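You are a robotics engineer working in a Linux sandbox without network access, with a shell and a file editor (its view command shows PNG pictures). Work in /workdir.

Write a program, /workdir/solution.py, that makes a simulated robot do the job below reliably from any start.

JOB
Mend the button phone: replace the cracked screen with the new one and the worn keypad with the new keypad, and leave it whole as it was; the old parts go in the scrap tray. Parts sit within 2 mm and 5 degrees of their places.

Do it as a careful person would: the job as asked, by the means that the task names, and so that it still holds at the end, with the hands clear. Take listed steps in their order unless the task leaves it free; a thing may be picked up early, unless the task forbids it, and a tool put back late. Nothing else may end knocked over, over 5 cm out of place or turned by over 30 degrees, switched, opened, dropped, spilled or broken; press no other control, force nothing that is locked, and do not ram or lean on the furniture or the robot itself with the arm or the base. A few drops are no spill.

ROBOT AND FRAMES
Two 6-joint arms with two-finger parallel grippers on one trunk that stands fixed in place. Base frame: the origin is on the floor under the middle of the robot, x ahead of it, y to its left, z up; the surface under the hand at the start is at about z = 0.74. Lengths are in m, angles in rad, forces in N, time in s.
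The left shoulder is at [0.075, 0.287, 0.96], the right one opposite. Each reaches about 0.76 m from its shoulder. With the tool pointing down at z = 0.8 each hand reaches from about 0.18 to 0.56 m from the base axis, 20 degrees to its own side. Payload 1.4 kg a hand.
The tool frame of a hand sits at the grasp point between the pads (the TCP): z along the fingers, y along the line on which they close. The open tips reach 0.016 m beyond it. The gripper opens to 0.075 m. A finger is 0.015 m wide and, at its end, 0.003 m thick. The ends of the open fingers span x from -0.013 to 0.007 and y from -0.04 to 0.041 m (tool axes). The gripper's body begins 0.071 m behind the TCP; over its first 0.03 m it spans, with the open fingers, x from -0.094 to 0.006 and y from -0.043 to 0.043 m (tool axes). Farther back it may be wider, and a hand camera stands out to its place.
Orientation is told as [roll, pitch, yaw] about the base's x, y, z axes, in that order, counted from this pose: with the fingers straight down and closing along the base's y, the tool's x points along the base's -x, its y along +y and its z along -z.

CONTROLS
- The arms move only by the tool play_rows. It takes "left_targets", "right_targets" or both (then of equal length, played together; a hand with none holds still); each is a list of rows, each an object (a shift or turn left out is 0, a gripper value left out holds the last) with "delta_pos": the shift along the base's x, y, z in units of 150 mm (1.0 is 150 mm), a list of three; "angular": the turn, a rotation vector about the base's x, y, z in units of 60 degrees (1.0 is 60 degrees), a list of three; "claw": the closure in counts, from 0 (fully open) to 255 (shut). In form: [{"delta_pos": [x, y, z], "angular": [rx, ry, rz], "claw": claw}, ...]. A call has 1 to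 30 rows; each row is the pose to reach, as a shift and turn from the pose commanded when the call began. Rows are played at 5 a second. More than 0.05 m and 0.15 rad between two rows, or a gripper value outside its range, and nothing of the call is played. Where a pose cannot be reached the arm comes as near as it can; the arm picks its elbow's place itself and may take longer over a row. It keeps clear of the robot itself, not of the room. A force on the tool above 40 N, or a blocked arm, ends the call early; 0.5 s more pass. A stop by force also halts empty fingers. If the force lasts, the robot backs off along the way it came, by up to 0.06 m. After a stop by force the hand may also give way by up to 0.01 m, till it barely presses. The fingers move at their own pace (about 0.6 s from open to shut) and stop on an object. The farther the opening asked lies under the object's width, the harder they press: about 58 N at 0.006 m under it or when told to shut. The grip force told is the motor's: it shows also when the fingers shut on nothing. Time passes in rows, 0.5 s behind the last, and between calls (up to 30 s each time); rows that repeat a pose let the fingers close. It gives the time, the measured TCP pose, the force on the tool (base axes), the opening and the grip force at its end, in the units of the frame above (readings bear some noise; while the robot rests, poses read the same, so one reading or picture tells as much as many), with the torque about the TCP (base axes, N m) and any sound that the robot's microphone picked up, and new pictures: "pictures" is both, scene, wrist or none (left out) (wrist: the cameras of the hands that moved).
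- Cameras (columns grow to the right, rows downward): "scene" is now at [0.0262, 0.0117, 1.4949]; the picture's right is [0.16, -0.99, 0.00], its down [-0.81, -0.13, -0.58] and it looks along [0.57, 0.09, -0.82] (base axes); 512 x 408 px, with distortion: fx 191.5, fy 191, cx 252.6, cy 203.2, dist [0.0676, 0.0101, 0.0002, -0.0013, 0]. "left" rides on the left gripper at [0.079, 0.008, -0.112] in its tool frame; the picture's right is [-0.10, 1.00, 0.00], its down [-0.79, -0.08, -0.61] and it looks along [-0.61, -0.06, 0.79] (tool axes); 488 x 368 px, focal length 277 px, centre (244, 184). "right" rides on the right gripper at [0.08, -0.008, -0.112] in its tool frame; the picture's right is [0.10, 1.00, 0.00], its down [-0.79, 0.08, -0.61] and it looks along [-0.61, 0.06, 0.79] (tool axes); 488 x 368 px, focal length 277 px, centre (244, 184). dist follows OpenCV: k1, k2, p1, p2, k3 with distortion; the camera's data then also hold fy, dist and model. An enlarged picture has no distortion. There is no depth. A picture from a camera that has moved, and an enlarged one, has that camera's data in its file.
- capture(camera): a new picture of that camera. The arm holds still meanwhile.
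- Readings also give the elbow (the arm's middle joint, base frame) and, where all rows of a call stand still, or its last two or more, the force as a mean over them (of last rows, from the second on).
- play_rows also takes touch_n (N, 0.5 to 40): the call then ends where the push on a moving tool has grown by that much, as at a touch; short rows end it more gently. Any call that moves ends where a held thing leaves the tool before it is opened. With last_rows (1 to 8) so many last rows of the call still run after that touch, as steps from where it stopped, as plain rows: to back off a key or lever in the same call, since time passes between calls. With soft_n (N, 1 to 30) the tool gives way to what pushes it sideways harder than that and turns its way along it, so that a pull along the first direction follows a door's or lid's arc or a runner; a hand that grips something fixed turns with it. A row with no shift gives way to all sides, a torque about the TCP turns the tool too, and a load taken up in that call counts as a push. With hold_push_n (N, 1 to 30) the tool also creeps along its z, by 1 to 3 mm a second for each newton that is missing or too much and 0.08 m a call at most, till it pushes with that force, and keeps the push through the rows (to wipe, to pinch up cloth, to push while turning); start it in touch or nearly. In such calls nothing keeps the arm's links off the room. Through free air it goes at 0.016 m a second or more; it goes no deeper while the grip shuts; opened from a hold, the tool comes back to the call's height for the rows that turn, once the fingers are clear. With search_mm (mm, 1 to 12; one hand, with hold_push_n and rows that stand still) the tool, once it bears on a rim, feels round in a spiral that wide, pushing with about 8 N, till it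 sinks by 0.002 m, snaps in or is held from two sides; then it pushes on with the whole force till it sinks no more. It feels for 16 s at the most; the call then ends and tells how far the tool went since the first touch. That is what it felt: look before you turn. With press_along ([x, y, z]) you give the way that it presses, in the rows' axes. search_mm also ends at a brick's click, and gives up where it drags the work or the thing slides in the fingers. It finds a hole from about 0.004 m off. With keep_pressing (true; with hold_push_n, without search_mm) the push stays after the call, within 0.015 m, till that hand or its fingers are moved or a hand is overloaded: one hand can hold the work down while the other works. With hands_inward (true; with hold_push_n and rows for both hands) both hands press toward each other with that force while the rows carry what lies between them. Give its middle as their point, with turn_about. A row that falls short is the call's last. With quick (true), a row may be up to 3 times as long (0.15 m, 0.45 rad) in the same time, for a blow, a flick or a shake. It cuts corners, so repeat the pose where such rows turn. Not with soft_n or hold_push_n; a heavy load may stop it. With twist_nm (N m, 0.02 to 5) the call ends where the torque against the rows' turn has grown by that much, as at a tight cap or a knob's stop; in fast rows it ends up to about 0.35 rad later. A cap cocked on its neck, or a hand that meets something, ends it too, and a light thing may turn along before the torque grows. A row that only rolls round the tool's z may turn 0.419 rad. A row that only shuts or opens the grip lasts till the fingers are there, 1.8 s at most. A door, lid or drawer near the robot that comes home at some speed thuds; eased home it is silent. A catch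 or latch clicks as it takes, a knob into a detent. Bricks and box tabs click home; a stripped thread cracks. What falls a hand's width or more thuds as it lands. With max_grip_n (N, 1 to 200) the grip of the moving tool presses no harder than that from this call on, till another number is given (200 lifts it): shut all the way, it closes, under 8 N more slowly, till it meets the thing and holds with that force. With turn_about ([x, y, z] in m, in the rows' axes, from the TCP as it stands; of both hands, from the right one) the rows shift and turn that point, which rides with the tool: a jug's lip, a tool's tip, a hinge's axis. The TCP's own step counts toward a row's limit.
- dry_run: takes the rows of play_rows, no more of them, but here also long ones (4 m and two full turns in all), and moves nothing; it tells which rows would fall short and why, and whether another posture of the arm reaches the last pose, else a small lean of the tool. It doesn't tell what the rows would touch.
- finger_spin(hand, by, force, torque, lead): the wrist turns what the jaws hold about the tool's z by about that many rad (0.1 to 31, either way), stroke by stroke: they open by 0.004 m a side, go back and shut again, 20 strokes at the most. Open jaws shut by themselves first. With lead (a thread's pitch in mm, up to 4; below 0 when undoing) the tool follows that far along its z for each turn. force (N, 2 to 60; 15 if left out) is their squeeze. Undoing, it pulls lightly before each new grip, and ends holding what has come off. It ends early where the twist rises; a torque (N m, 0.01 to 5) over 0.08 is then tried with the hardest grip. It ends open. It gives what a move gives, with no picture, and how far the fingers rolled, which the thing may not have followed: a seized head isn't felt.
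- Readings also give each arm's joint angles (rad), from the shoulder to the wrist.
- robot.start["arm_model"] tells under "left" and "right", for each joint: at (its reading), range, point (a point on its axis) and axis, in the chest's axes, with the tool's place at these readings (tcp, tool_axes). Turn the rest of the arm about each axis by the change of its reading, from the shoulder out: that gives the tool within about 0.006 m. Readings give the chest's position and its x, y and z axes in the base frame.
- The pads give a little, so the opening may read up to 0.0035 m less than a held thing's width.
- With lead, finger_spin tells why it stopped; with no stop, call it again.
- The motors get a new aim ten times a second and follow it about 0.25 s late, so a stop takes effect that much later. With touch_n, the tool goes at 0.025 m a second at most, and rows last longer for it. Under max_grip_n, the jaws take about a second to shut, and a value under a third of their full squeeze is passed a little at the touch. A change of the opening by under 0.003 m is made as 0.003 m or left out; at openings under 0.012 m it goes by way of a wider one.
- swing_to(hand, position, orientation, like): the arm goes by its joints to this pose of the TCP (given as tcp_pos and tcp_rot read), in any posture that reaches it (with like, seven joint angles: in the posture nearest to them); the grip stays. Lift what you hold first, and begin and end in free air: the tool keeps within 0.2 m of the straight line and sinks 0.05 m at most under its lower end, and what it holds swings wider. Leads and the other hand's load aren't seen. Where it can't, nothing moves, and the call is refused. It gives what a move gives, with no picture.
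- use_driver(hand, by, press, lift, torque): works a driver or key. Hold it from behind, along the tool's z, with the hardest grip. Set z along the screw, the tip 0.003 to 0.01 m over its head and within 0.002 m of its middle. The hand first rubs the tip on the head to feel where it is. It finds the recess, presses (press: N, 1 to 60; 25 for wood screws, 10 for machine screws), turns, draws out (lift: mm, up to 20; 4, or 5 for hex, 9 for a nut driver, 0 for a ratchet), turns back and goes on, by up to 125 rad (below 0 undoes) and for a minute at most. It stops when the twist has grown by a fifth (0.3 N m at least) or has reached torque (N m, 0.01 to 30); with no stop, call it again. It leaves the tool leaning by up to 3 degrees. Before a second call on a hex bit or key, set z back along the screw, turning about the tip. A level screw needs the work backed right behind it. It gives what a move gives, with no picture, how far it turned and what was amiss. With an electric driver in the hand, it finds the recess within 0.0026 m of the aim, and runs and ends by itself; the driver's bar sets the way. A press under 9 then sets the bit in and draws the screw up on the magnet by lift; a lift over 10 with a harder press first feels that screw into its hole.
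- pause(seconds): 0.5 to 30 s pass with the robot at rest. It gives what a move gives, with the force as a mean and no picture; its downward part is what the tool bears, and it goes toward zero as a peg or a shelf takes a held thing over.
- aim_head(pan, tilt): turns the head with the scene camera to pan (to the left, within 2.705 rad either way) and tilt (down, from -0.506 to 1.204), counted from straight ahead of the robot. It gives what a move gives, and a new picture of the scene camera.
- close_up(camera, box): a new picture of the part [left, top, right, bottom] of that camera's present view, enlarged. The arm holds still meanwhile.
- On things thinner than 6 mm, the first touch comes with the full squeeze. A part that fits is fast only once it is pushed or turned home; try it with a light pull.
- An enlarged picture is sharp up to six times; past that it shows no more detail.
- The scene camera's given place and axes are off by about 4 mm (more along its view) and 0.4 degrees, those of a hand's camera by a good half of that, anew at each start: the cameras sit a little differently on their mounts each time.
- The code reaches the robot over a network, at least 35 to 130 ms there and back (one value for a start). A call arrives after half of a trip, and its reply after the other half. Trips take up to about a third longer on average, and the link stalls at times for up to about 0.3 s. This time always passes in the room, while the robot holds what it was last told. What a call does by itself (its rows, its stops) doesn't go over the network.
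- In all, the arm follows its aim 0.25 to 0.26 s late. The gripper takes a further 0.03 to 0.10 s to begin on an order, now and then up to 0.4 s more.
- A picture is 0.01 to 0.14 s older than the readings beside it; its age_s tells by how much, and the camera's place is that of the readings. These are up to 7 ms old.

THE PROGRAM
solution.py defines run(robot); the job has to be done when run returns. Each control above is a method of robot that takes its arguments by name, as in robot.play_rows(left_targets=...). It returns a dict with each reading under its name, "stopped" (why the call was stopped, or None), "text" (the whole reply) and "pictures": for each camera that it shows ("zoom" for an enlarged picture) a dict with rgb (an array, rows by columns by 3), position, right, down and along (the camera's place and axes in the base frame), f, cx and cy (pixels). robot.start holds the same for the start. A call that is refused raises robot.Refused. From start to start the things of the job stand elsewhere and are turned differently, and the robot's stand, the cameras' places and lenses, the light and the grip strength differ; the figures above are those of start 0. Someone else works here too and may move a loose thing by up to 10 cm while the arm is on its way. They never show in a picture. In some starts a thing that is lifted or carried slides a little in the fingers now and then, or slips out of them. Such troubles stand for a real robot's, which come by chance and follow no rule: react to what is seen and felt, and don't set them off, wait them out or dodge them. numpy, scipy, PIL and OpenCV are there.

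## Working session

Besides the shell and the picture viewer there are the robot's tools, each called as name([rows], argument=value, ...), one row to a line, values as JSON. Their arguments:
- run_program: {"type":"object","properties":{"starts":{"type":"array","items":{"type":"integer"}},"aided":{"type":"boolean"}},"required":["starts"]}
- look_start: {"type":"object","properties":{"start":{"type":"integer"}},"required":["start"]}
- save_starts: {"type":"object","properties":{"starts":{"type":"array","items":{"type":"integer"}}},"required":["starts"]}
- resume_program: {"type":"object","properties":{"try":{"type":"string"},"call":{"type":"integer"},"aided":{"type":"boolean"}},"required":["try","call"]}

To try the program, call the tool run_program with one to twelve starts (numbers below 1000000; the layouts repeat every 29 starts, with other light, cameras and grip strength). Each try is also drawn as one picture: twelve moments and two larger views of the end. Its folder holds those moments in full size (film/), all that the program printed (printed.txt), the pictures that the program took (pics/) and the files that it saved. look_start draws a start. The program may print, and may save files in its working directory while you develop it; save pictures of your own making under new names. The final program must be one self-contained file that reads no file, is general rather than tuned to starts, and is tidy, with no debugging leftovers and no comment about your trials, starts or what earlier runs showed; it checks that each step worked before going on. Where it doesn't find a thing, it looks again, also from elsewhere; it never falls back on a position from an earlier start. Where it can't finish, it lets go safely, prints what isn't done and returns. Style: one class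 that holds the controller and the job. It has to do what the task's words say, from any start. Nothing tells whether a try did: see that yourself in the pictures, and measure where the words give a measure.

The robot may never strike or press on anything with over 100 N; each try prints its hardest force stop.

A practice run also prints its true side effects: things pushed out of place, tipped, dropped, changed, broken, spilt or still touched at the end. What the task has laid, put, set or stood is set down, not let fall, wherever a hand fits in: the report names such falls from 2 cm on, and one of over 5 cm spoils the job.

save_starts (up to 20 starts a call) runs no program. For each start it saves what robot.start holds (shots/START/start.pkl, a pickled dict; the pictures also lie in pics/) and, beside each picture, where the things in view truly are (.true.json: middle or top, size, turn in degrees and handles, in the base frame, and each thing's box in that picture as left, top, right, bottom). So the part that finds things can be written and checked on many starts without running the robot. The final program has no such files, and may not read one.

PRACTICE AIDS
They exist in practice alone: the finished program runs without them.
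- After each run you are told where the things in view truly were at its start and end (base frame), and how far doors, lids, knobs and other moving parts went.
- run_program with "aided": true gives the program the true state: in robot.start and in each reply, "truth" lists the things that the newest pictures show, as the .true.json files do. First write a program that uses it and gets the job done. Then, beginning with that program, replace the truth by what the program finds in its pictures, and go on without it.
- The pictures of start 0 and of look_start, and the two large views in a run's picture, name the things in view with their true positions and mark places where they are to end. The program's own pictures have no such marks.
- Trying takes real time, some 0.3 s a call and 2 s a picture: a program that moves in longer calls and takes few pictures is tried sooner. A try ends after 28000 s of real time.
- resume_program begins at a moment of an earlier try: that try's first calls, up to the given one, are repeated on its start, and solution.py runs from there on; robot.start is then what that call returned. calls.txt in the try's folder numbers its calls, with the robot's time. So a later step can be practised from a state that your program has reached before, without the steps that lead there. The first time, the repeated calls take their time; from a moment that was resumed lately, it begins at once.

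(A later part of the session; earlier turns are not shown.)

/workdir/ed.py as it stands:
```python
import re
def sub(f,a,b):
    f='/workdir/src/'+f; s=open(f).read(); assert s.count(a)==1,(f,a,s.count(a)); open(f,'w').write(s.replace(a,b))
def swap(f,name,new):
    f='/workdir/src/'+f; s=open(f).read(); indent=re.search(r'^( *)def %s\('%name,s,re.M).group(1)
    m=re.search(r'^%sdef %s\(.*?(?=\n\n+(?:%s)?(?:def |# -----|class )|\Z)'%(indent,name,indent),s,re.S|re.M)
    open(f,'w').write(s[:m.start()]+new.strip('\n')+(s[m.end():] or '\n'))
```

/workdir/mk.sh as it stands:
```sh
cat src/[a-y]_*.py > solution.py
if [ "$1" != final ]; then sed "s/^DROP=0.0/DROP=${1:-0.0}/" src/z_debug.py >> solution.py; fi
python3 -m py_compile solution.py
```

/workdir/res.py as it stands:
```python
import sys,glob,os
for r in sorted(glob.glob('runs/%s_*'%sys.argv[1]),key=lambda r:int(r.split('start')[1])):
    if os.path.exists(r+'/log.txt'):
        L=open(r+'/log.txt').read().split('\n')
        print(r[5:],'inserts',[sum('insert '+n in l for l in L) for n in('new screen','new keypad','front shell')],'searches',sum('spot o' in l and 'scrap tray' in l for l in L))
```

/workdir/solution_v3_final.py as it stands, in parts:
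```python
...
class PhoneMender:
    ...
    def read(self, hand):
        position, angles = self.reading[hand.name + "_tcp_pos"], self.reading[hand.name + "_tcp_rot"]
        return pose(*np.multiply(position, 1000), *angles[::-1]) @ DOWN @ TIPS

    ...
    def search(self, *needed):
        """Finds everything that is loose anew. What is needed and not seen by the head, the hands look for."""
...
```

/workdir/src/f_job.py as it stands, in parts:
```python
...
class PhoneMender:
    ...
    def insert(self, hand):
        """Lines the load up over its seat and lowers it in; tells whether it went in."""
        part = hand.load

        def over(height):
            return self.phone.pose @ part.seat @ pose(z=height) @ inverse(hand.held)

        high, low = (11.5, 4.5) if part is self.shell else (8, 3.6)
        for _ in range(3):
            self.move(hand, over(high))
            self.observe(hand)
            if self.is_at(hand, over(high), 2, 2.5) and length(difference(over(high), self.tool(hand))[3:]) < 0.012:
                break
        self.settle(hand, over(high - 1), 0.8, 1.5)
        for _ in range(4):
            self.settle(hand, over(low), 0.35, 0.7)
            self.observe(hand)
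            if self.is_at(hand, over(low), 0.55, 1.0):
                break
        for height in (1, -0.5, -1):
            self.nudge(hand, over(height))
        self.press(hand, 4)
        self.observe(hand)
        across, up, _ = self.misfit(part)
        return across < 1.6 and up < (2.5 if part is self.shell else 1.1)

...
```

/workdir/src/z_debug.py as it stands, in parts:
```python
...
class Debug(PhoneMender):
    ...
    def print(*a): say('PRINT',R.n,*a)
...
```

View /workdir/v/m.png

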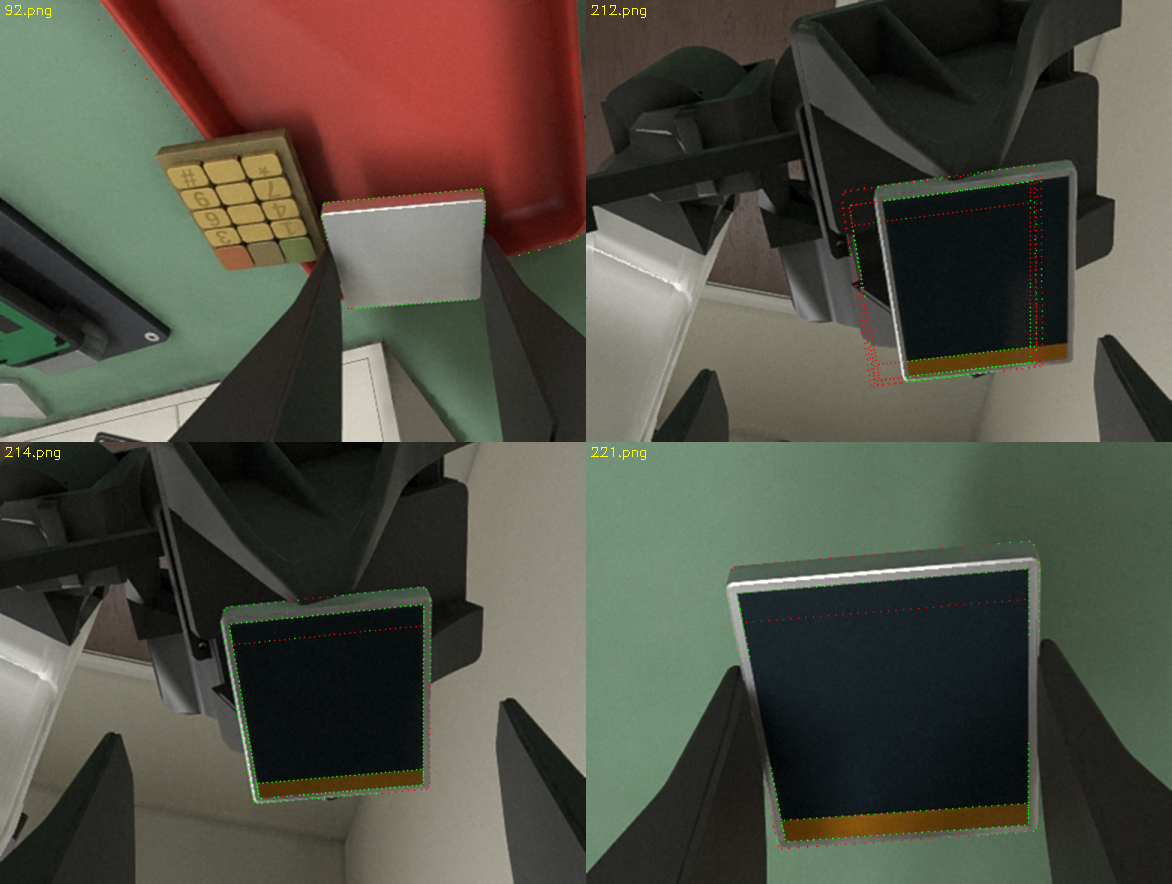

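run_program(starts=[37,38,39,40])

```text
start 37: the program ran to its end; ended at 515 s after 456 calls; force stops 0; side effects: none; picture: runs/031_start37/film.png
truly, at the start (base frame, m): new screen middle [0.535, -0.35, 0.756], turned -111.0 degrees; new keypad middle [0.457, -0.32, 0.757], turned -111.0 degrees; front shell middle [0.47, -0.13, 0.77], turned -90.0 degrees; cracked screen middle [0.496, -0.13, 0.769], turned -90.0 degrees; worn keypad middle [0.444, -0.13, 0.77], turned -90.0 degrees; mend scrap top [0.475, 0.07, 0.744], turned -90.0 degrees; small parts mat middle [0.496, -0.335, 0.746], turned -111.0 degrees; scrap tray middle [0.475, 0.07, 0.752], turned -90.0 degrees; press plate middle [0.445, -0.542, 0.756], turned -90.0 degrees; thumb nut middle [0.547, -0.47, 0.747], turned 0.0 degrees; thumb nut middle [0.547, -0.525, 0.747], turned 0.0 degrees; thumb nut middle [0.547, -0.58, 0.747], turned 0.0 degrees
truly, at the end (base frame, m): new screen middle [0.496, -0.13, 0.769], turned -90.0 degrees; new keypad middle [0.444, -0.13, 0.77], turned -90.0 degrees; front shell middle [0.47, -0.13, 0.77], turned -90.0 degrees; cracked screen middle [0.51, 0.073, 0.747], turned -49.0 degrees; worn keypad middle [0.44, 0.072, 0.748], turned -43.0 degrees; mend scrap top [0.475, 0.07, 0.744], turned -90.0 degrees; press plate middle [0.445, -0.542, 0.756], turned -90.0 degrees; small parts mat middle [0.496, -0.335, 0.746], turned -111.0 degrees; thumb nut middle [0.547, -0.47, 0.747], turned 0.0 degrees; thumb nut middle [0.547, -0.525, 0.747], turned 0.0 degrees
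Mishap: the new keypad does not go in
The phone is mended.

start 38: the program ran to its end; ended at 410 s after 324 calls; force stops 0; side effects: none; picture: runs/031_start38/film.png
truly, at the start (base frame, m): new screen middle [0.412, -0.21, 0.756], turned -93.0 degrees; new keypad middle [0.328, -0.206, 0.757], turned -93.0 degrees; front shell middle [0.47, -0.08, 0.77], turned -90.0 degrees; cracked screen middle [0.496, -0.08, 0.769], turned -90.0 degrees; worn keypad middle [0.444, -0.08, 0.77], turned -90.0 degrees; mend scrap top [0.475, 0.12, 0.744], turned -90.0 degrees; small parts mat middle [0.37, -0.208, 0.746], turned -93.0 degrees; scrap tray middle [0.475, 0.12, 0.752], turned -90.0 degrees; thumb nut middle [0.547, -0.42, 0.747], turned 0.0 degrees; press plate middle [0.445, -0.492, 0.756], turned -90.0 degrees; thumb nut middle [0.547, -0.475, 0.747], turned 0.0 degrees; thumb nut middle [0.547, -0.53, 0.747], turned 0.0 degrees
truly, at the end (base frame, m): new screen middle [0.496, -0.08, 0.769], turned -90.0 degrees; new keypad middle [0.444, -0.08, 0.77], turned -90.0 degrees; front shell middle [0.47, -0.08, 0.77], turned -90.0 degrees; cracked screen middle [0.515, 0.118, 0.747], turned -111.0 degrees; worn keypad middle [0.444, 0.12, 0.748], turned -114.0 degrees; mend scrap top [0.475, 0.12, 0.744], turned -90.0 degrees; press plate middle [0.445, -0.492, 0.756], turned -90.0 degrees; small parts mat middle [0.37, -0.208, 0.746], turned -93.0 degrees; thumb nut middle [0.547, -0.42, 0.747], turned 0.0 degrees; thumb nut middle [0.547, -0.475, 0.747], turned 0.0 degrees; thumb nut middle [0.547, -0.53, 0.747], turned 0.0 degrees; thumb nut middle [0.547, -0.585, 0.747], turned 0.0 degrees; press base middle [0.445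, -0.7, 0.767], turned -90.0 degrees; scrap tray middle [0.475, 0.12, 0.752], turned -90.0 degrees
The phone is mended.

start 39: the program ran to its end; ended at 444 s after 343 calls; force stops 0; side effects: none; picture: runs/031_start39/film.png
truly, at the start (base frame, m): new screen middle [0.484, -0.174, 0.756], turned -99.0 degrees; new keypad middle [0.401, -0.161, 0.757], turned -99.0 degrees; front shell middle [0.52, 0.02, 0.77], turned -90.0 degrees; cracked screen middle [0.546, 0.02, 0.769], turned -90.0 degrees; worn keypad middle [0.494, 0.02, 0.77], turned -90.0 degrees; mend scrap top [0.525, 0.22, 0.744], turned -90.0 degrees; small parts mat middle [0.443, -0.168, 0.746], turned -99.0 degrees; scrap tray middle [0.525, 0.22, 0.752], turned -90.0 degrees; press plate middle [0.495, -0.392, 0.756], turned -90.0 degrees; thumb nut middle [0.597, -0.32, 0.747], turned 0.0 degrees; thumb nut middle [0.597, -0.375, 0.747], turned 0.0 degrees
truly, at the end (base frame, m): new screen middle [0.546, 0.02, 0.769], turned -90.0 degrees; new keypad middle [0.494, 0.02, 0.77], turned -90.0 degrees; front shell middle [0.52, 0.02, 0.77], turned -90.0 degrees; cracked screen middle [0.563, 0.221, 0.747], turned -98.0 degrees; worn keypad middle [0.494, 0.221, 0.748], turned -99.0 degrees; mend scrap top [0.525, 0.22, 0.744], turned -90.0 degrees; press plate middle [0.495, -0.392, 0.756], turned -90.0 degrees; small parts mat middle [0.443, -0.168, 0.746], turned -99.0 degrees; press base middle [0.495, -0.6, 0.767], turned -90.0 degrees; scrap tray middle [0.525, 0.22, 0.752], turned -90.0 degrees; thumb nut middle [0.597, -0.375, 0.747], turned 0.0 degrees; thumb nut middle [0.597, -0.43, 0.747], turned 0.0 degrees; thumb nut middle [0.597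, -0.32, 0.747], turned 0.0 degrees; thumb nut middle [0.597, -0.485, 0.747], turned 0.0 degrees
The phone is mended.

start 40: the program ran to its end; ended at 380 s after 294 calls; force stops 0; side effects: none; picture: runs/031_start40/film.png
truly, at the start (base frame, m): new screen middle [0.477, -0.161, 0.756], turned -78.0 degrees; new keypad middle [0.394, -0.177, 0.757], turned -78.0 degrees; front shell middle [0.52, 0.02, 0.77], turned -90.0 degrees; cracked screen middle [0.546, 0.02, 0.769], turned -90.0 degrees; worn keypad middle [0.494, 0.02, 0.77], turned -90.0 degrees; mend scrap top [0.525, 0.22, 0.744], turned -90.0 degrees; small parts mat middle [0.436, -0.169, 0.746], turned -78.0 degrees; press plate middle [0.495, -0.392, 0.756], turned -90.0 degrees; scrap tray middle [0.525, 0.22, 0.752], turned -90.0 degrees; thumb nut middle [0.597, -0.32, 0.747], turned 0.0 degrees; thumb nut middle [0.597, -0.375, 0.747], turned 0.0 degrees
truly, at the end (base frame, m): new screen middle [0.546, 0.02, 0.769], turned -90.0 degrees; new keypad middle [0.494, 0.02, 0.77], turned -90.0 degrees; front shell middle [0.52, 0.02, 0.77], turned -90.0 degrees; cracked screen middle [0.563, 0.22, 0.747], turned -97.0 degrees; worn keypad middle [0.496, 0.221, 0.748], turned -99.0 degrees; mend scrap top [0.525, 0.22, 0.744], turned -90.0 degrees; press plate middle [0.495, -0.392, 0.756], turned -90.0 degrees; small parts mat middle [0.436, -0.169, 0.746], turned -78.0 degrees; press base middle [0.495, -0.6, 0.767], turned -90.0 degrees; scrap tray middle [0.525, 0.22, 0.752], turned -90.0 degrees; thumb nut middle [0.597, -0.375, 0.747], turned 0.0 degrees; thumb nut middle [0.597, -0.43, 0.747], turned 0.0 degrees; thumb nut middle [0.597, -0.32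, 0.747], turned 0.0 degrees; thumb nut middle [0.597, -0.485, 0.747], turned 0.0 degrees
The phone is mended.
```

```bash
cd /workdir && bash mk.sh
```

```text
(no output)
```

run_program(starts=[41,42,43,44,45,46,47,48,49,66], aided=true)

```text
start 41: the program ran to its end; ended at 460 s after 352 calls; force stops 0; side effects: none; picture: runs/032_start41/film.png
truly, at the start (base frame, m): new screen middle [0.536, -0.114, 0.756], turned -68.0 degrees; new keypad middle [0.457, -0.145, 0.757], turned -68.0 degrees; front shell middle [0.52, 0.07, 0.77], turned -90.0 degrees; cracked screen middle [0.546, 0.07, 0.769], turned -90.0 degrees; worn keypad middle [0.494, 0.07, 0.77], turned -90.0 degrees; mend scrap top [0.525, 0.27, 0.744], turned -90.0 degrees; small parts mat middle [0.497, -0.13, 0.746], turned -68.0 degrees; press plate middle [0.495, -0.342, 0.756], turned -90.0 degrees; scrap tray middle [0.525, 0.27, 0.752], turned -90.0 degrees; thumb nut middle [0.597, -0.27, 0.747], turned 0.0 degrees; thumb nut middle [0.597, -0.325, 0.747], turned 0.0 degrees; thumb nut middle [0.597, -0.38, 0.747], turned 0.0 degrees
truly, at the end (base frame, m): new screen middle [0.546, 0.07, 0.769], turned -90.0 degrees; new keypad middle [0.494, 0.07, 0.77], turned -90.0 degrees; front shell middle [0.52, 0.07, 0.77], turned -90.0 degrees; cracked screen middle [0.563, 0.27, 0.747], turned -94.0 degrees; worn keypad middle [0.492, 0.27, 0.748], turned -94.0 degrees; mend scrap top [0.525, 0.27, 0.744], turned -90.0 degrees; press plate middle [0.495, -0.342, 0.756], turned -90.0 degrees; press base middle [0.495, -0.55, 0.767], turned -90.0 degrees; scrap tray middle [0.525, 0.27, 0.752], turned -90.0 degrees; thumb nut middle [0.597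, -0.38, 0.747], turned 0.0 degrees; thumb nut middle [0.597, -0.435, 0.747], turned 0.0 degrees; thumb nut middle [0.597, -0.325, 0.747], turned 0.0 degrees; thumb nut middle [0.597, -0.27, 0.747], turned 0.0 degrees; small parts mat middle [0.497, -0.13, 0.746], turned -68.0 degrees
352 The phone is mended.

start 42: the program ran to its end; ended at 372 s after 311 calls; force stops 0; side effects: none; picture: runs/032_start42/film.png
truly, at the start (base frame, m): new screen middle [0.509, -0.174, 0.756], turned -104.0 degrees; new keypad middle [0.427, -0.154, 0.757], turned -104.0 degrees; front shell middle [0.47, -0.03, 0.77], turned -90.0 degrees; cracked screen middle [0.496, -0.03, 0.769], turned -90.0 degrees; worn keypad middle [0.444, -0.03, 0.77], turned -90.0 degrees; mend scrap top [0.475, 0.17, 0.744], turned -90.0 degrees; small parts mat middle [0.468, -0.164, 0.746], turned -104.0 degrees; scrap tray middle [0.475, 0.17, 0.752], turned -90.0 degrees; thumb nut middle [0.547, -0.37, 0.747], turned 0.0 degrees; press plate middle [0.445, -0.442, 0.756], turned -90.0 degrees; leaflet middle [0.702, -0.084, 0.873], turned -83.0 degrees; thumb nut middle [0.547, -0.425, 0.747], turned 0.0 degrees
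truly, at the end (base frame, m): new screen middle [0.496, -0.03, 0.769], turned -90.0 degrees; new keypad middle [0.444, -0.03, 0.77], turned -90.0 degrees; front shell middle [0.47, -0.03, 0.77], turned -90.0 degrees; cracked screen middle [0.516, 0.168, 0.747], turned -107.0 degrees; worn keypad middle [0.447, 0.166, 0.748], turned -110.0 degrees; mend scrap top [0.475, 0.17, 0.744], turned -90.0 degrees; press plate middle [0.445, -0.442, 0.756], turned -90.0 degrees; thumb nut middle [0.547, -0.425, 0.747], turned 0.0 degrees; thumb nut middle [0.547, -0.37, 0.747], turned 0.0 degrees; thumb nut middle [0.547, -0.48, 0.747], turned 0.0 degrees; press base middle [0.445, -0.65, 0.767], turned -90.0 degrees; thumb nut middle [0.547, -0.535, 0.747], turned 0.0 degrees; small parts mat middle [0.468, -0.164, 0.746], turned -104.0 degrees; scrap tray middle [0.475, 0.17, 0.752], turned -90.0 degrees
311 The phone is mended.

start 43: the program ran to its end; ended at 499 s after 389 calls; force stops 0; side effects: none; picture: runs/032_start43/film.png
truly, at the start (base frame, m): new screen middle [0.433, -0.118, 0.756], turned -73.0 degrees; new keypad middle [0.353, -0.143, 0.757], turned -73.0 degrees; front shell middle [0.52, 0.02, 0.77], turned -90.0 degrees; cracked screen middle [0.546, 0.02, 0.769], turned -90.0 degrees; worn keypad middle [0.494, 0.02, 0.77], turned -90.0 degrees; mend scrap top [0.525, 0.22, 0.744], turned -90.0 degrees; small parts mat middle [0.393, -0.13, 0.746], turned -73.0 degrees; scrap tray middle [0.525, 0.22, 0.752], turned -90.0 degrees; press plate middle [0.495, -0.392, 0.756], turned -90.0 degrees; thumb nut middle [0.597, -0.32, 0.747], turned 0.0 degrees; thumb nut middle [0.597, -0.375, 0.747], turned 0.0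 degrees
truly, at the end (base frame, m): new screen middle [0.546, 0.02, 0.769], turned -90.0 degrees; new keypad middle [0.494, 0.02, 0.77], turned -90.0 degrees; front shell middle [0.52, 0.02, 0.77], turned -90.0 degrees; cracked screen middle [0.563, 0.221, 0.747], turned -98.0 degrees; worn keypad middle [0.494, 0.22, 0.748], turned -99.0 degrees; mend scrap top [0.525, 0.22, 0.744], turned -90.0 degrees; press plate middle [0.495, -0.392, 0.756], turned -90.0 degrees; small parts mat middle [0.393, -0.13, 0.746], turned -73.0 degrees; press base middle [0.495, -0.6, 0.767], turned -90.0 degrees; scrap tray middle [0.525, 0.22, 0.752], turned -90.0 degrees; thumb nut middle [0.597, -0.375, 0.747], turned 0.0 degrees; thumb nut middle [0.597, -0.43, 0.747], turned 0.0 degrees; thumb nut middle [0.597, -0.32, 0.747], turned 0.0 degrees; thumb nut middle [0.597, -0.485, 0.747], turned 0.0 degrees
389 The phone is mended.

start 44: the program ran to its end; ended at 382 s after 338 calls; force stops 0; side effects: none; picture: runs/032_start44/film.png
truly, at the start (base frame, m): new screen middle [0.56, -0.237, 0.756], turned -90.0 degrees; new keypad middle [0.476, -0.237, 0.757], turned -90.0 degrees; front shell middle [0.47, -0.13, 0.77], turned -90.0 degrees; cracked screen middle [0.496, -0.13, 0.769], turned -90.0 degrees; worn keypad middle [0.444, -0.13, 0.77], turned -90.0 degrees; mend scrap top [0.475, 0.07, 0.744], turned -90.0 degrees; small parts mat middle [0.518, -0.237, 0.746], turned -90.0 degrees; scrap tray middle [0.475, 0.07, 0.752], turned -90.0 degrees; thumb nut middle [0.547, -0.47, 0.747], turned 0.0 degrees; press plate middle [0.445, -0.542, 0.756], turned -90.0 degrees; thumb nut middle [0.547, -0.525, 0.747], turned 0.0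 degrees; thumb nut middle [0.547, -0.58, 0.747], turned 0.0 degrees; leaflet middle [0.755, -0.114, 0.873], turned -89.0 degrees
truly, at the end (base frame, m): new screen middle [0.496, -0.13, 0.769], turned -90.0 degrees; new keypad middle [0.444, -0.13, 0.77], turned -90.0 degrees; front shell middle [0.47, -0.13, 0.77], turned -90.0 degrees; cracked screen middle [0.512, 0.073, 0.747], turned -50.0 degrees; worn keypad middle [0.445, 0.073, 0.748], turned -46.0 degrees; mend scrap top [0.475, 0.07, 0.744], turned -90.0 degrees; press plate middle [0.445, -0.542, 0.756], turned -90.0 degrees; thumb nut middle [0.547, -0.47, 0.747], turned 0.0 degrees; small parts mat middle [0.518, -0.237, 0.746], turned -90.0 degrees; thumb nut middle [0.547, -0.525, 0.747], turned 0.0 degrees; thumb nut middle [0.547, -0.58, 0.747], turned 0.0 degrees; scrap tray middle [0.475, 0.07, 0.752], turned -90.0 degrees
338 The phone is mended.

start 45: the program ran to its end; ended at 381 s after 307 calls; force stops 0; side effects: none; picture: runs/032_start45/film.png
truly, at the start (base frame, m): new screen middle [0.431, -0.254, 0.756], turned -100.0 degrees; new keypad middle [0.348, -0.24, 0.757], turned -100.0 degrees; front shell middle [0.47, -0.13, 0.77], turned -90.0 degrees; cracked screen middle [0.496, -0.13, 0.769], turned -90.0 degrees; worn keypad middle [0.444, -0.13, 0.77], turned -90.0 degrees; mend scrap top [0.475, 0.07, 0.744], turned -90.0 degrees; small parts mat middle [0.39, -0.247, 0.746], turned -100.0 degrees; scrap tray middle [0.475, 0.07, 0.752], turned -90.0 degrees; thumb nut middle [0.547, -0.47, 0.747], turned 0.0 degrees; press plate middle [0.445, -0.542, 0.756], turned -90.0 degrees; thumb nut middle [0.547, -0.525, 0.747], turned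 0.0 degrees; leaflet middle [0.736, -0.173, 0.873], turned -84.0 degrees
truly, at the end (base frame, m): new screen middle [0.496, -0.13, 0.769], turned -90.0 degrees; new keypad middle [0.444, -0.13, 0.77], turned -90.0 degrees; front shell middle [0.47, -0.13, 0.77], turned -90.0 degrees; cracked screen middle [0.515, 0.074, 0.747], turned -50.0 degrees; worn keypad middle [0.445, 0.073, 0.748], turned -46.0 degrees; mend scrap top [0.475, 0.07, 0.744], turned -90.0 degrees; small parts mat middle [0.39, -0.247, 0.746], turned -100.0 degrees; press plate middle [0.445, -0.542, 0.756], turned -90.0 degrees; thumb nut middle [0.547, -0.47, 0.747], turned 0.0 degrees; thumb nut middle [0.547, -0.525, 0.747], turned 0.0 degrees; thumb nut middle [0.547, -0.58, 0.747], turned 0.0 degrees; press base middle [0.445, -0.75, 0.767], turned -90.0 degrees
307 The phone is mended.

start 46: the program ran to its end; ended at 430 s after 347 calls; force stops 0; side effects: none; picture: runs/032_start46/film.png
truly, at the start (base frame, m): new screen middle [0.491, -0.167, 0.756], turned -60.0 degrees; new keypad middle [0.419, -0.209, 0.757], turned -60.0 degrees; front shell middle [0.47, -0.03, 0.77], turned -90.0 degrees; cracked screen middle [0.496, -0.03, 0.769], turned -90.0 degrees; worn keypad middle [0.444, -0.03, 0.77], turned -90.0 degrees; mend scrap top [0.475, 0.17, 0.744], turned -90.0 degrees; small parts mat middle [0.455, -0.188, 0.746], turned -60.0 degrees; scrap tray middle [0.475, 0.17, 0.752], turned -90.0 degrees; press plate middle [0.445, -0.442, 0.756], turned -90.0 degrees; thumb nut middle [0.547, -0.37, 0.747], turned 0.0 degrees; thumb nut middle [0.547, -0.425, 0.747], turned 0.0 degrees; thumb nut middle [0.547, -0.48, 0.747],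 turned 0.0 degrees; thumb nut middle [0.547, -0.535, 0.747], turned 0.0 degrees
truly, at the end (base frame, m): new screen middle [0.496, -0.03, 0.769], turned -90.0 degrees; new keypad middle [0.444, -0.03, 0.77], turned -90.0 degrees; front shell middle [0.47, -0.03, 0.77], turned -90.0 degrees; cracked screen middle [0.512, 0.17, 0.747], turned -107.0 degrees; worn keypad middle [0.442, 0.17, 0.748], turned -109.0 degrees; mend scrap top [0.475, 0.17, 0.744], turned -90.0 degrees; press plate middle [0.445, -0.442, 0.756], turned -90.0 degrees; thumb nut middle [0.547, -0.37, 0.747], turned 0.0 degrees; thumb nut middle [0.547, -0.425, 0.747], turned 0.0 degrees; small parts mat middle [0.455, -0.188, 0.746], turned -60.0 degrees; thumb nut middle [0.547, -0.48, 0.747], turned 0.0 degrees; press base middle [0.445, -0.65, 0.767], turned -90.0 degrees; thumb nut middle [0.547, -0.535, 0.747], turned 0.0 degrees; scrap tray middle [0.475, 0.17, 0.752], turned -90.0 degrees
347 The phone is mended.

start 47: the program ran to its end; ended at 395 s after 333 calls; force stops 0; side effects: none; picture: runs/032_start47/film.png
truly, at the start (base frame, m): new screen middle [0.622, -0.319, 0.756], turned -99.0 degrees; new keypad middle [0.539, -0.306, 0.757], turned -99.0 degrees; front shell middle [0.52, -0.13, 0.77], turned -90.0 degrees; cracked screen middle [0.546, -0.13, 0.769], turned -90.0 degrees; worn keypad middle [0.494, -0.13, 0.77], turned -90.0 degrees; mend scrap top [0.525, 0.07, 0.744], turned -90.0 degrees; scrap tray middle [0.525, 0.07, 0.752], turned -90.0 degrees; small parts mat middle [0.581, -0.312, 0.746], turned -99.0 degrees; press plate middle [0.495, -0.542, 0.756], turned -90.0 degrees; thumb nut middle [0.597, -0.47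, 0.747], turned 0.0 degrees; thumb nut middle [0.597, -0.525, 0.747], turned 0.0 degrees
truly, at the end (base frame, m): new screen middle [0.546, -0.13, 0.769], turned -90.0 degrees; new keypad middle [0.494, -0.13, 0.77], turned -90.0 degrees; front shell middle [0.52, -0.13, 0.77], turned -90.0 degrees; cracked screen middle [0.568, 0.077, 0.747], turned -53.0 degrees; worn keypad middle [0.496, 0.074, 0.748], turned -50.0 degrees; mend scrap top [0.526, 0.071, 0.744], turned -90.0 degrees; press plate middle [0.495, -0.542, 0.756], turned -90.0 degrees; small parts mat middle [0.581, -0.312, 0.746], turned -99.0 degrees; thumb nut middle [0.597, -0.47, 0.747], turned 0.0 degrees; thumb nut middle [0.597, -0.525, 0.747], turned 0.0 degrees; thumb nut middle [0.597, -0.58, 0.747], turned 0.0 degrees
333 The phone is mended.

start 48: the program ran to its end; ended at 589 s after 500 calls; force stops 0; side effects: none; picture: runs/032_start48/film.png
truly, at the start (base frame, m): new screen middle [0.429, -0.141, 0.756], turned -104.0 degrees; new keypad middle [0.348, -0.121, 0.757], turned -104.0 degrees; front shell middle [0.47, -0.03, 0.77], turned -90.0 degrees; cracked screen middle [0.496, -0.03, 0.769], turned -90.0 degrees; worn keypad middle [0.444, -0.03, 0.77], turned -90.0 degrees; mend scrap top [0.475, 0.17, 0.744], turned -90.0 degrees; small parts mat middle [0.388, -0.131, 0.746], turned -104.0 degrees; scrap tray middle [0.475, 0.17, 0.752], turned -90.0 degrees; press plate middle [0.445, -0.442, 0.756], turned -90.0 degrees; thumb nut middle [0.547, -0.425, 0.747], turned 0.0 degrees; leaflet middle [0.701, -0.096, 0.873], turned -90.0 degrees; thumb nut middle [0.547, -0.48, 0.747], turned 0.0 degrees; thumb nut middle [0.547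, -0.535, 0.747], turned 0.0 degrees
truly, at the end (base frame, m): new screen middle [0.496, -0.03, 0.769], turned -90.0 degrees; new keypad middle [0.444, -0.03, 0.77], turned -90.0 degrees; front shell middle [0.47, -0.03, 0.77], turned -90.0 degrees; cracked screen middle [0.517, 0.17, 0.747], turned -106.0 degrees; worn keypad middle [0.442, 0.17, 0.748], turned -109.0 degrees; mend scrap top [0.475, 0.17, 0.744], turned -90.0 degrees; press plate middle [0.445, -0.442, 0.756], turned -90.0 degrees; thumb nut middle [0.547, -0.425, 0.747], turned 0.0 degrees; thumb nut middle [0.547, -0.37, 0.747], turned 0.0 degrees; thumb nut middle [0.547, -0.48, 0.747], turned 0.0 degrees; small parts mat middle [0.388, -0.131, 0.746], turned -104.0 degrees; press base middle [0.445, -0.65, 0.767], turned -90.0 degrees; thumb nut middle [0.547, -0.535, 0.747], turned 0.0 degrees; scrap tray middle [0.475, 0.17, 0.752], turned -90.0 degrees
320 the new keypad does not go in; 500 The phone is mended.

start 49: the program ran to its end; ended at 406 s after 349 calls; force stops 0; side effects: none; picture: runs/032_start49/film.png
truly, at the start (base frame, m): new screen middle [0.606, -0.299, 0.756], turned -86.0 degrees; new keypad middle [0.523, -0.305, 0.757], turned -86.0 degrees; front shell middle [0.52, -0.13, 0.77], turned -90.0 degrees; cracked screen middle [0.546, -0.13, 0.769], turned -90.0 degrees; worn keypad middle [0.494, -0.13, 0.77], turned -90.0 degrees; mend scrap top [0.525, 0.07, 0.744], turned -90.0 degrees; scrap tray middle [0.525, 0.07, 0.752], turned -90.0 degrees; small parts mat middle [0.565, -0.302, 0.746], turned -86.0 degrees; press plate middle [0.495, -0.542, 0.756], turned -90.0 degrees
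truly, at the end (base frame, m): new screen middle [0.546, -0.13, 0.769], turned -90.0 degrees; new keypad middle [0.494, -0.13, 0.77], turned -90.0 degrees; front shell middle [0.52, -0.13, 0.77], turned -90.0 degrees; cracked screen middle [0.561, 0.071, 0.747], turned -54.0 degrees; worn keypad middle [0.497, 0.075, 0.748], turned -49.0 degrees; mend scrap top [0.525, 0.07, 0.744], turned -90.0 degrees; press plate middle [0.495, -0.542, 0.756], turned -90.0 degrees; small parts mat middle [0.565, -0.302, 0.746], turned -86.0 degrees; thumb nut middle [0.597, -0.47, 0.747], turned 0.0 degrees; thumb nut middle [0.597, -0.525, 0.747], turned 0.0 degrees; thumb nut middle [0.597, -0.58, 0.747], turned 0.0 degrees
349 The phone is mended.

start 66: the program ran to its end; ended at 319 s after 254 calls; force stops 0; side effects: none; picture: runs/032_start66/film.png
truly, at the start (base frame, m): new screen middle [0.535, -0.35, 0.756], turned -111.0 degrees; new keypad middle [0.457, -0.32, 0.757], turned -111.0 degrees; front shell middle [0.47, -0.13, 0.77], turned -90.0 degrees; cracked screen middle [0.496, -0.13, 0.769], turned -90.0 degrees; worn keypad middle [0.444, -0.13, 0.77], turned -90.0 degrees; mend scrap top [0.475, 0.07, 0.744], turned -90.0 degrees; scrap tray middle [0.475, 0.07, 0.752], turned -90.0 degrees; press plate middle [0.445, -0.542, 0.756], turned -90.0 degrees; press base middle [0.445, -0.75, 0.767], turned -90.0 degrees; thumb nut middle [0.547, -0.525, 0.747], turned 0.0 degrees; small parts mat middle [0.496, -0.335, 0.746], turned -111.0 degrees; thumb nut middle [0.547, -0.47, 0.747], turned 0.0 degrees; thumb nut middle [0.547, -0.58, 0.747], turned 0.0 degrees; thumb nut middle [0.547, -0.635, 0.747], turned 0.0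 degrees
truly, at the end (base frame, m): new screen middle [0.496, -0.13, 0.769], turned -90.0 degrees; new keypad middle [0.444, -0.13, 0.77], turned -90.0 degrees; front shell middle [0.47, -0.13, 0.77], turned -90.0 degrees; cracked screen middle [0.511, 0.072, 0.747], turned -50.0 degrees; worn keypad middle [0.441, 0.072, 0.748], turned -45.0 degrees; mend scrap top [0.475, 0.07, 0.744], turned -90.0 degrees; press plate middle [0.445, -0.542, 0.756], turned -90.0 degrees; small parts mat middle [0.496, -0.335, 0.746], turned -111.0 degrees; thumb nut middle [0.547, -0.47, 0.747], turned 0.0 degrees; thumb nut middle [0.547, -0.525, 0.747], turned 0.0 degrees; thumb nut middle [0.547, -0.58, 0.747], turned 0.0 degrees
254 The phone is mended.
```

```bash
cd /workdir && python3 res.py 032 && grep -n "MISFIT\|picked\|GRIP\|PRINT" runs/032_start48/log.txt | sed -n 8,60p
```

```text
032_start41 inserts [1, 1, 1] searches 4
032_start42 inserts [1, 1, 1] searches 3
032_start43 inserts [2, 1, 1] searches 3
032_start44 inserts [1, 1, 1] searches 3
032_start45 inserts [1, 1, 1] searches 3
032_start46 inserts [2, 1, 1] searches 3
032_start47 inserts [2, 1, 1] searches 4
032_start48 inserts [1, 6, 1] searches 4
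032_start49 inserts [1, 1, 2] searches 3
032_start66 inserts [1, 1, 1] searches 3
39:GRIP 91 worn keypad [439.8 -32.5 766.0   0.0   0.0   0.0] left [0.0, 0.36, 0.0] z 3.4 open 18 cost 0.4 0s
45: picked 103 w 40.1 corner [-4.0  0.1  0.4] [ -0.0 -20.5  -0.1]
57:GRIP 124 new screen [ 426.7 -145.0  752.9    0.1    0.1  -14.0] right [0.0, 0.36, 0.0] z 3.4 open 18 cost 0.4 0s
59:GRIP 127 new screen [ 425.4 -145.0  752.3   -0.6   -0.2  -13.9] right [0.0, 0.36, 0.0] z 3.4 open 18 cost 0.4 0s
65: picked 137 w 40.1 corner [-4.2 -0.1  0.7] [  0.1 -20.5   0.1]
83: MISFIT 171 insert new screen [ 0.3 -0.1 -0.0] [0.17, -0.22, -0.14, 0.19, 0.15, -0.05] [0.496, -0.03, 0.769] 0
85: MISFIT 174 sits new screen [0.3 0.9 0.9] [0.32, -0.04, 0.87, 0.13, -0.03, -0.06] [0.496, -0.03, 0.769] 0
88: MISFIT 175 sits new screen [ 0.2 -0.1  0.0] [-0.05, -0.21, -0.07, 0.02, 0.18, -0.01] [0.496, -0.03, 0.769] 0
89:GRIP 175 new keypad [ 344.3 -124.5  753.0   -0.1   -1.8  -13.7] right [0.0, 0.18, 0.0] z 2.3 open 18 cost 0.2 0s
91:GRIP 179 new keypad [ 342.8 -123.7  749.9   -0.4    0.0  -14.3] right [0.0, 0.18, 0.0] z 2.3 open 18 cost 0.2 0s
97: picked 191 w 40.1 corner [-5.4  0.0 -0.0] [  1.4 -10.9  -0.0]
118: MISFIT 231 insert new keypad [0.4 1.7 1.8] [-0.08, 0.28, 1.67, 0.34, -0.15, -0.29] [0.444, -0.03, 0.772] 1
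138: MISFIT 263 insert new keypad [0.2 1.6 2.0] [-0.1, -0.12, 1.64, 0.35, -0.47, 0.05] [0.444, -0.03, 0.772] 1
155: MISFIT 285 insert new keypad [0.4 1.9 2.6] [-0.1, 0.25, 1.87, 0.67, -1.09, 0.16] [0.444, -0.03, 0.772] 1
171: MISFIT 320 insert new keypad [2.5 2.4 3.0] [2.16, 0.69, 2.42, 0.13, -1.33, -0.43] [0.446, -0.029, 0.773] 1
172:PRINT 320 Mishap: the new keypad does not go in
181:GRIP 337 new screen [491.8 -32.5 766.0   0.0   0.0   0.0] right [0.0, 0.36, 0.0] z 3.4 open 18 cost 0.4 0s
184:GRIP 341 new screen [491.7 -32.7 766.0   0.0   0.2   0.0] right [0.0, 0.36, 0.0] z 3.4 open 18 cost 0.4 0s
185: MISFIT 341 sits new screen [ 0.3 -0.0  0.0] [-0.09, -0.25, -0.04, 0.04, 0.17, -0.03] [0.496, -0.03, 0.769] 0
188: MISFIT 342 sits new screen [0.3 0.0 0.1] [-0.13, -0.22, 0.03, 0.04, 0.14, 0.01] [0.496, -0.03, 0.769] 0
189:GRIP 342 new keypad [333.0 -29.8 740.1  -0.2   0.4   0.6] right [0.0, 0.18, 0.0] z 2.3 open 18 cost 0.2 0s
191:GRIP 345 new keypad [329.0 -26.9 739.2   0.4   0.8   0.4] right [0.0, 0.18, 0.0] z 2.3 open 18 cost 0.2 0s
197: picked 358 w 40.1 corner [-4.1 -0.0  1.7] [ -0.0 -10.7  -0.4]
218: MISFIT 401 insert new keypad [1.9 2.8 3.4] [1.17, 1.43, 2.76, 0.73, -0.87, 0.03] [0.445, -0.029, 0.773] 1
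230: MISFIT 418 insert new keypad [0.5 0.5 0.7] [-0.47, -0.04, 0.54, 0.49, 0.02, 0.07] [0.444, -0.03, 0.771] 1
232: MISFIT 421 sits new keypad [0.8 1.2 1.4] [-0.25, 0.76, 1.24, 0.49, -0.04, 0.07] [0.444, -0.03, 0.77] 0
235: MISFIT 422 sits new keypad [0.5 0.6 0.6] [-0.46, -0.08, 0.55, 0.01, 0.14, 0.06] [0.444, -0.03, 0.77] 0
236:GRIP 422 front shell [333.7  53.0 742.5   1.1  -1.2  -0.1] right [0.0, 0.24, 0.0] z 3.3 open 18 cost 0.3 0s
238:GRIP 426 front shell [330.4  56.0 740.9   0.8   0.7   0.3] right [0.0, 0.24, 0.0] z 3.3 open 18 cost 0.3 0s
244: picked 444 w 48.9 corner [-5.3  0.0  1.2] [  0.9 -14.5   0.1]
267: MISFIT 486 insert front shell [0.5 1.4 2.2] [-0.47, -0.14, 1.37, 0.67, -0.49, -0.05] [0.47, -0.03, 0.771] 1
275: MISFIT 494 sits front shell [ 0.7 -0.3  1.0] [-0.32, 0.44, -0.29, -0.0, -1.29, -0.13] [0.47, -0.03, 0.77] 0
278: MISFIT 495 sits front shell [0.3 0.2 0.2] [-0.14, 0.14, 0.18, -0.03, 0.0, 0.06] [0.47, -0.03, 0.77] 0
283:PRINT 500 The phone is mended.
```

```bash
cd /workdir && cat > ins.py <<'E'
import glob,re,sys
import numpy as np
rows=[]
for r in sorted(glob.glob('runs/0*')):
    if int(r[5:8])<int(sys.argv[1]): continue
    try: L=open(r+'/log.txt').read().split('\n')
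    except: continue
    cur=None
    for l in L:
        if l.startswith('GRIP'): g=l
        m=re.match(r' picked (\d+) w (\S+) corner \[(.*?)\] \[(.*?)\]',l)
        if m:
            cur=dict(run=r[5:],n=int(m[1]),c=np.array(m[3].split(),float),a=np.array(m[4].split(),float),tr=[],want=float(re.search(r' z (\S+) open',g)[1])); rows.append(cur)
        m=re.match(r' MISFIT (\d+) insert (.*?) \[(.*?)\]',l)
        if m and cur: cur['name']=m[2]; cur['tr'].append(tuple(map(float,m[3].split()))[:2])
for name in('new screen','new keypad','front shell'):
    print(name)
    R=sorted([r for r in rows if r.get('name')==name],key=lambda r:r['c'][2])
    for r in R: print(' ',r['run'],r['n'],r['c'][2],r['a'][1],' '.join('%.1f/%.1f'%t for t in r['tr']))
E
python3 ins.py 23
```

```text
new screen
  025_start26 152 -0.4 -31.3 3.2/2.0 0.4/1.6 0.8/1.8 0.2/1.7
  032_start44 147 -0.4 -17.3 0.2/0.6
  032_start45 130 -0.0 -10.6 0.3/0.6
  025_start28 133 0.1 -20.9 0.4/0.5
  025_start30 143 0.2 -20.8 0.2/0.4
  030_start19 243 0.3 -21.6 0.5/0.4
  032_start47 134 0.3 -31.2 3.3/1.8 0.5/0.6
  025_start24 133 0.4 -31.4 0.6/0.3
  025_start26 306 0.5 -13.7 0.5/0.5
  026_start33 244 0.6 -10.5 0.3/0.6
  032_start66 128 0.6 -10.5 0.3/0.3
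  032_start41 151 0.7 -38.6 0.7/0.1
  032_start48 137 0.7 -20.5 0.3/-0.1
  029_start31 428 0.8 -20.9 0.4/0.4
  025_start25 157 0.9 -16.7 0.5/0.2
  025_start29 155 1.0 -20.9 0.5/0.1
  024_start22 167 1.1 -21.1 0.4/0.2
  032_start43 164 1.2 -34.7 1.9/1.9 0.4/0.1
  026_start35 132 1.3 -17.2 0.3/0.1
  026_start34 242 1.4 -10.5 0.3/0.5
  032_start42 136 1.4 -20.9 0.1/0.1
  032_start49 159 1.4 -24.3 0.3/-0.0
  024_start21 133 1.7 -27.5 1.9/1.4 0.3/0.0
  024_start23 152 1.9 -31.5 3.0/1.6 0.4/0.1
  032_start46 144 2.1 -21.0 1.4/1.4 0.4/0.1
  026_start36 249 2.3 -14.0 0.4/0.5
  026_start32 206 2.9 -14.6 0.5/0.2
new keypad
  024_start23 242 -0.1 -27.3 0.6/0.7
  032_start48 191 -0.0 -10.9 0.4/1.7 0.2/1.6 0.4/1.9 2.5/2.4
  026_start34 321 0.1 -10.3 0.4/1.2 0.2/1.3 0.3/1.2 0.1/0.4
  032_start46 235 0.2 -10.3 0.3/0.8
  032_start41 223 0.3 -31.2 0.7/0.2
  032_start44 214 0.3 -10.3 0.1/0.5
  026_start32 256 0.4 -10.3 0.2/0.8
  032_start43 277 0.4 -27.0 0.3/0.4
  025_start29 194 0.5 -10.8 1.6/2.5 0.3/0.6
  029_start31 481 0.7 -9.8 0.4/0.6
  032_start47 240 0.7 -10.3 0.1/0.1
  026_start33 306 0.9 -10.6 0.4/0.4
  026_start35 198 0.9 -10.1 1.7/2.4 0.4/0.2
  030_start19 307 0.9 -10.2 0.4/0.2
  032_start42 196 0.9 -10.6 0.2/0.2
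  025_start24 194 1.0 -20.8 0.4/0.5
  025_start28 254 1.0 -10.9 0.2/0.2
  025_start30 204 1.0 -10.3 0.2/0.1
  032_start49 212 1.2 -10.5 0.4/0.1
  032_start66 170 1.2 -11.1 0.2/0.1
  024_start22 223 1.3 -10.1 1.9/2.4 1.2/1.8 0.5/0.7
  025_start25 204 1.3 -10.4 2.3/2.7 0.1/0.3
  024_start21 218 1.4 -17.2 0.2/0.6
  032_start45 197 1.5 -10.4 0.3/0.5
  032_start48 358 1.7 -10.7 1.9/2.8 0.5/0.5
  025_start26 350 2.0 -10.0 1.7/2.1 0.2/0.3
  026_start36 342 2.3 -10.8 0.2/0.3
front shell
  032_start44 289 0.6 -11.0 0.3/1.4
  025_start30 250 0.8 -14.1 0.4/1.4
  032_start42 262 1.1 -14.7 0.6/1.3
  025_start26 426 1.2 -11.2 0.3/1.4
  032_start48 444 1.2 -14.5 0.5/1.4
  032_start43 344 1.3 -28.4 0.5/1.1
  032_start49 282 1.3 -14.2 3.2/3.1 0.5/1.2
  025_start28 310 1.4 -11.0 0.6/1.4
  026_start35 319 1.4 -17.5 0.3/1.1
  032_start45 256 1.4 -10.7 0.4/1.6
  032_start66 216 1.4 -10.7 0.5/1.3
  025_start25 293 1.5 -14.0 0.6/1.3
  025_start29 253 1.7 -17.3 0.3/1.2
  026_start33 366 1.7 -10.4 2.3/2.6 1.4/3.2 0.6/1.0
  025_start24 244 1.8 -17.9 0.8/1.4
  029_start31 549 1.8 -14.6 0.4/1.0
  032_start41 301 1.8 -21.3 0.5/1.2
  032_start47 291 1.8 -14.1 0.7/1.5
  024_start22 310 1.9 -9.5 0.5/1.4
  024_start23 298 1.9 -27.6 1.4/0.0
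  028_start36 84 1.9 -10.3 0.7/1.4
  030_start19 369 2.0 -13.7 0.7/1.6
  032_start46 286 2.0 -14.2 0.7/1.3
  026_start32 329 2.1 -10.4 0.5/1.8
  024_start21 265 3.2 -17.4 0.7/0.9
  026_start34 490 3.8 -10.3 0.2/1.5
  024_start21 334 4.0 -16.0 2.7/2.6 1.0/2.0
```

```bash
cd /workdir && python3 - <<'E'
from ed import *
sub('f_job.py',"return across < 1.6 and up < (2.5 if part is self.shell else 1.1)","return 2 * across + up < 3.7")
E
for r in runs/02[3-9]* runs/03*; do grep -H "spot [0-9]* \(new\|front\).*False" $r/log.txt 2>/dev/null; done; grep -h "PRINT" runs/0*/log.txt | sed 's/PRINT [0-9]* //' | sort | uniq -c | sort -rn | head -30; sed -n 1,400p runs/032_start41/log.txt | grep -n -B3 -A10 "False" | sed -n 60,110p
```

```text
runs/026_start31/log.txt:  spot 44 front shell False [0.75, 0.94]  
runs/026_start31/log.txt:  spot 47 front shell False [0.75, 0.94]  
runs/026_start31/log.txt:  spot 50 front shell False [0.51, 0.65]  
runs/026_start31/log.txt:  spot 53 front shell False [0.28, 0.33]  
runs/026_start31/log.txt:  spot 56 front shell False [0.54, 0.62]  
runs/026_start31/log.txt:  spot 60 front shell False [0.63, 0.61]  
runs/026_start31/log.txt:  spot 63 front shell False [0.62, 0.56]  
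runs/026_start31/log.txt:  spot 71 front shell False [0.71, 0.81]  
runs/026_start31/log.txt:  spot 80 front shell False [0.73, 0.81]  
runs/026_start31/log.txt:  spot 88 front shell False [0.78, 0.92]  
runs/026_start31/log.txt:  spot 91 front shell False [0.74, 0.92]  
runs/026_start31/log.txt:  spot 94 front shell False [0.74, 1.0]  
runs/026_start31/log.txt:  spot 97 front shell False [0.29, 0.3]  
runs/026_start31/log.txt:  spot 100 front shell False [0.52, 0.62]  
runs/026_start31/log.txt:  spot 104 front shell False [0.63, 0.61]  
runs/026_start31/log.txt:  spot 107 front shell False [0.61, 0.55]  
runs/026_start31/log.txt:  spot 114 front shell False [0.77, 0.92]  
runs/026_start31/log.txt:  spot 117 front shell False [0.75, 0.95]  
runs/026_start31/log.txt:  spot 120 front shell False [0.67, 0.92]  
runs/026_start31/log.txt:  spot 123 front shell False [0.26, 0.27]  
runs/026_start31/log.txt:  spot 126 front shell False [0.52, 0.62]  
runs/026_start31/log.txt:  spot 130 front shell False [0.63, 0.62]  
runs/026_start31/log.txt:  spot 133 front shell False [0.61, 0.56]  
runs/026_start31/log.txt:  spot 140 front shell False [0.77, 0.93]  
runs/026_start31/log.txt:  spot 143 front shell False [0.73, 0.96]  
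runs/026_start31/log.txt:  spot 146 front shell False [0.68, 0.99]  
runs/026_start31/log.txt:  spot 149 front shell False [0.26, 0.27]  
runs/026_start31/log.txt:  spot 152 front shell False [0.52, 0.62]  
runs/026_start31/log.txt:  spot 156 front shell False [0.63, 0.62]  
runs/026_start31/log.txt:  spot 159 front shell False [0.61, 0.57]  
runs/026_start31/log.txt:  spot 166 front shell False [0.76, 0.95]  
runs/026_start31/log.txt:  spot 169 front shell False [0.73, 0.95]  
runs/026_start31/log.txt:  spot 172 front shell False [0.7, 0.94]  
runs/026_start31/log.txt:  spot 175 front shell False [0.28, 0.3]  
runs/026_start31/log.txt:  spot 178 front shell False [0.52, 0.62]  
runs/026_start31/log.txt:  spot 182 front shell False [0.62, 0.62]  
runs/026_start31/log.txt:  spot 185 front shell False [0.62, 0.56]  
runs/026_start31/log.txt:  spot 193 front shell False [0.85, 0.88]  
runs/026_start31/log.txt:  spot 201 front shell False [0.74, 0.89]  
runs/026_start31/log.txt:  spot 204 front shell False [0.73, 0.95]  
runs/026_start31/log.txt:  spot 207 front shell False [0.5, 0.64]  
runs/026_start31/log.txt:  spot 210 front shell False [0.28, 0.29]  
runs/026_start31/log.txt:  spot 213 front shell False [0.53, 0.63]  
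runs/026_start31/log.txt:  spot 217 front shell False [0.63, 0.62]  
runs/026_start31/log.txt:  spot 220 front shell False [0.61, 0.55]  
runs/026_start31/log.txt:  spot 227 front shell False [0.77, 0.91]  
runs/026_start31/log.txt:  spot 230 front shell False [0.74, 0.95]  
runs/026_start31/log.txt:  spot 233 front shell False [0.58, 0.88]  
runs/026_start31/log.txt:  spot 236 front shell False [0.27, 0.28]  
runs/026_start31/log.txt:  spot 239 front shell False [0.53, 0.63]  
runs/026_start31/log.txt:  spot 243 front shell False [0.62, 0.62]  
runs/026_start31/log.txt:  spot 246 front shell False [0.62, 0.57]  
runs/032_start41/log.txt:  spot 280 front shell False [0.0, 0.0, 0.0, 0.0]  
     26 The phone is mended.
     26 Mishap: the scrap tray is not where it was
      9 Mishap: the front shell is not where it was
      7 Mishap: the worn keypad was not found
      7 Mishap: the front shell was not found
      7 Mishap: the front shell slipped out of the fingers
      4 Not done: scrapping the worn keypad; fitting the new screen; fitting the new keypad; snapping the front shell on; checking that the old parts lie in the tray
      3 Mishap: the new keypad slipped out of the fingers
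      3 Mishap: the fingers missed the cracked screen
      2 PRINT turn
      2 Mishap: the worn keypad slipped out of the fingers
      2 Mishap: the worn keypad is not where it was
      2 Mishap: the new screen slipped out of the fingers
      2 Mishap: the cracked screen slipped out of the fingers
      1 PRINT worn keypad 0.75 81.0 180 [ 10.0  40.0 -30.0]
      1 PRINT worn keypad 0.74 -90.0 0 [  5.0 -37.0 -33.0]
      1 PRINT worn keypad 0.74 -102.0 0 [-1.0  0.0 -9.0]
      1 PRINT worn keypad 0.61 -91.0 10 [-11.0 -43.0 -33.0]
      1 PRINT worn keypad 0.31 -96.0 9 [  3.0   9.0 -30.0]
      1 PRINT new screen 0.82 -91.0 4 [-11.0  -6.0  -6.0]
      1 PRINT new screen 0.77 89.0 173 [ 13.0 -38.0 -36.0]
      1 PRINT new screen 0.69 -96.0 10 [  3.0  -5.0 -29.0]
      1 PRINT new screen 0.36 -100.0 12 [  4.0   6.0 -34.0]
      1 PRINT new screen 0.25 -97.0 0 [  1.0 -11.0 -19.0]
      1 PRINT new screen 0.19 -85.0 16 [  6.0   1.0 -25.0]
      1 PRINT new keypad 0.88 -95.0 4 [ 3.0 -5.0 -9.0]
      1 PRINT new keypad 0.75 -90.0 15 [  2.0  -3.0 -31.0]
      1 PRINT new keypad 0.59 -93.0 0 [  3.0 -10.0 -31.0]
      1 PRINT new keypad 0.58 -90.0 14 [-11.0  -7.0 -28.0]
      1 PRINT new keypad 0.35 -80.0 7 [ -1.0  15.0 -35.0]
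```

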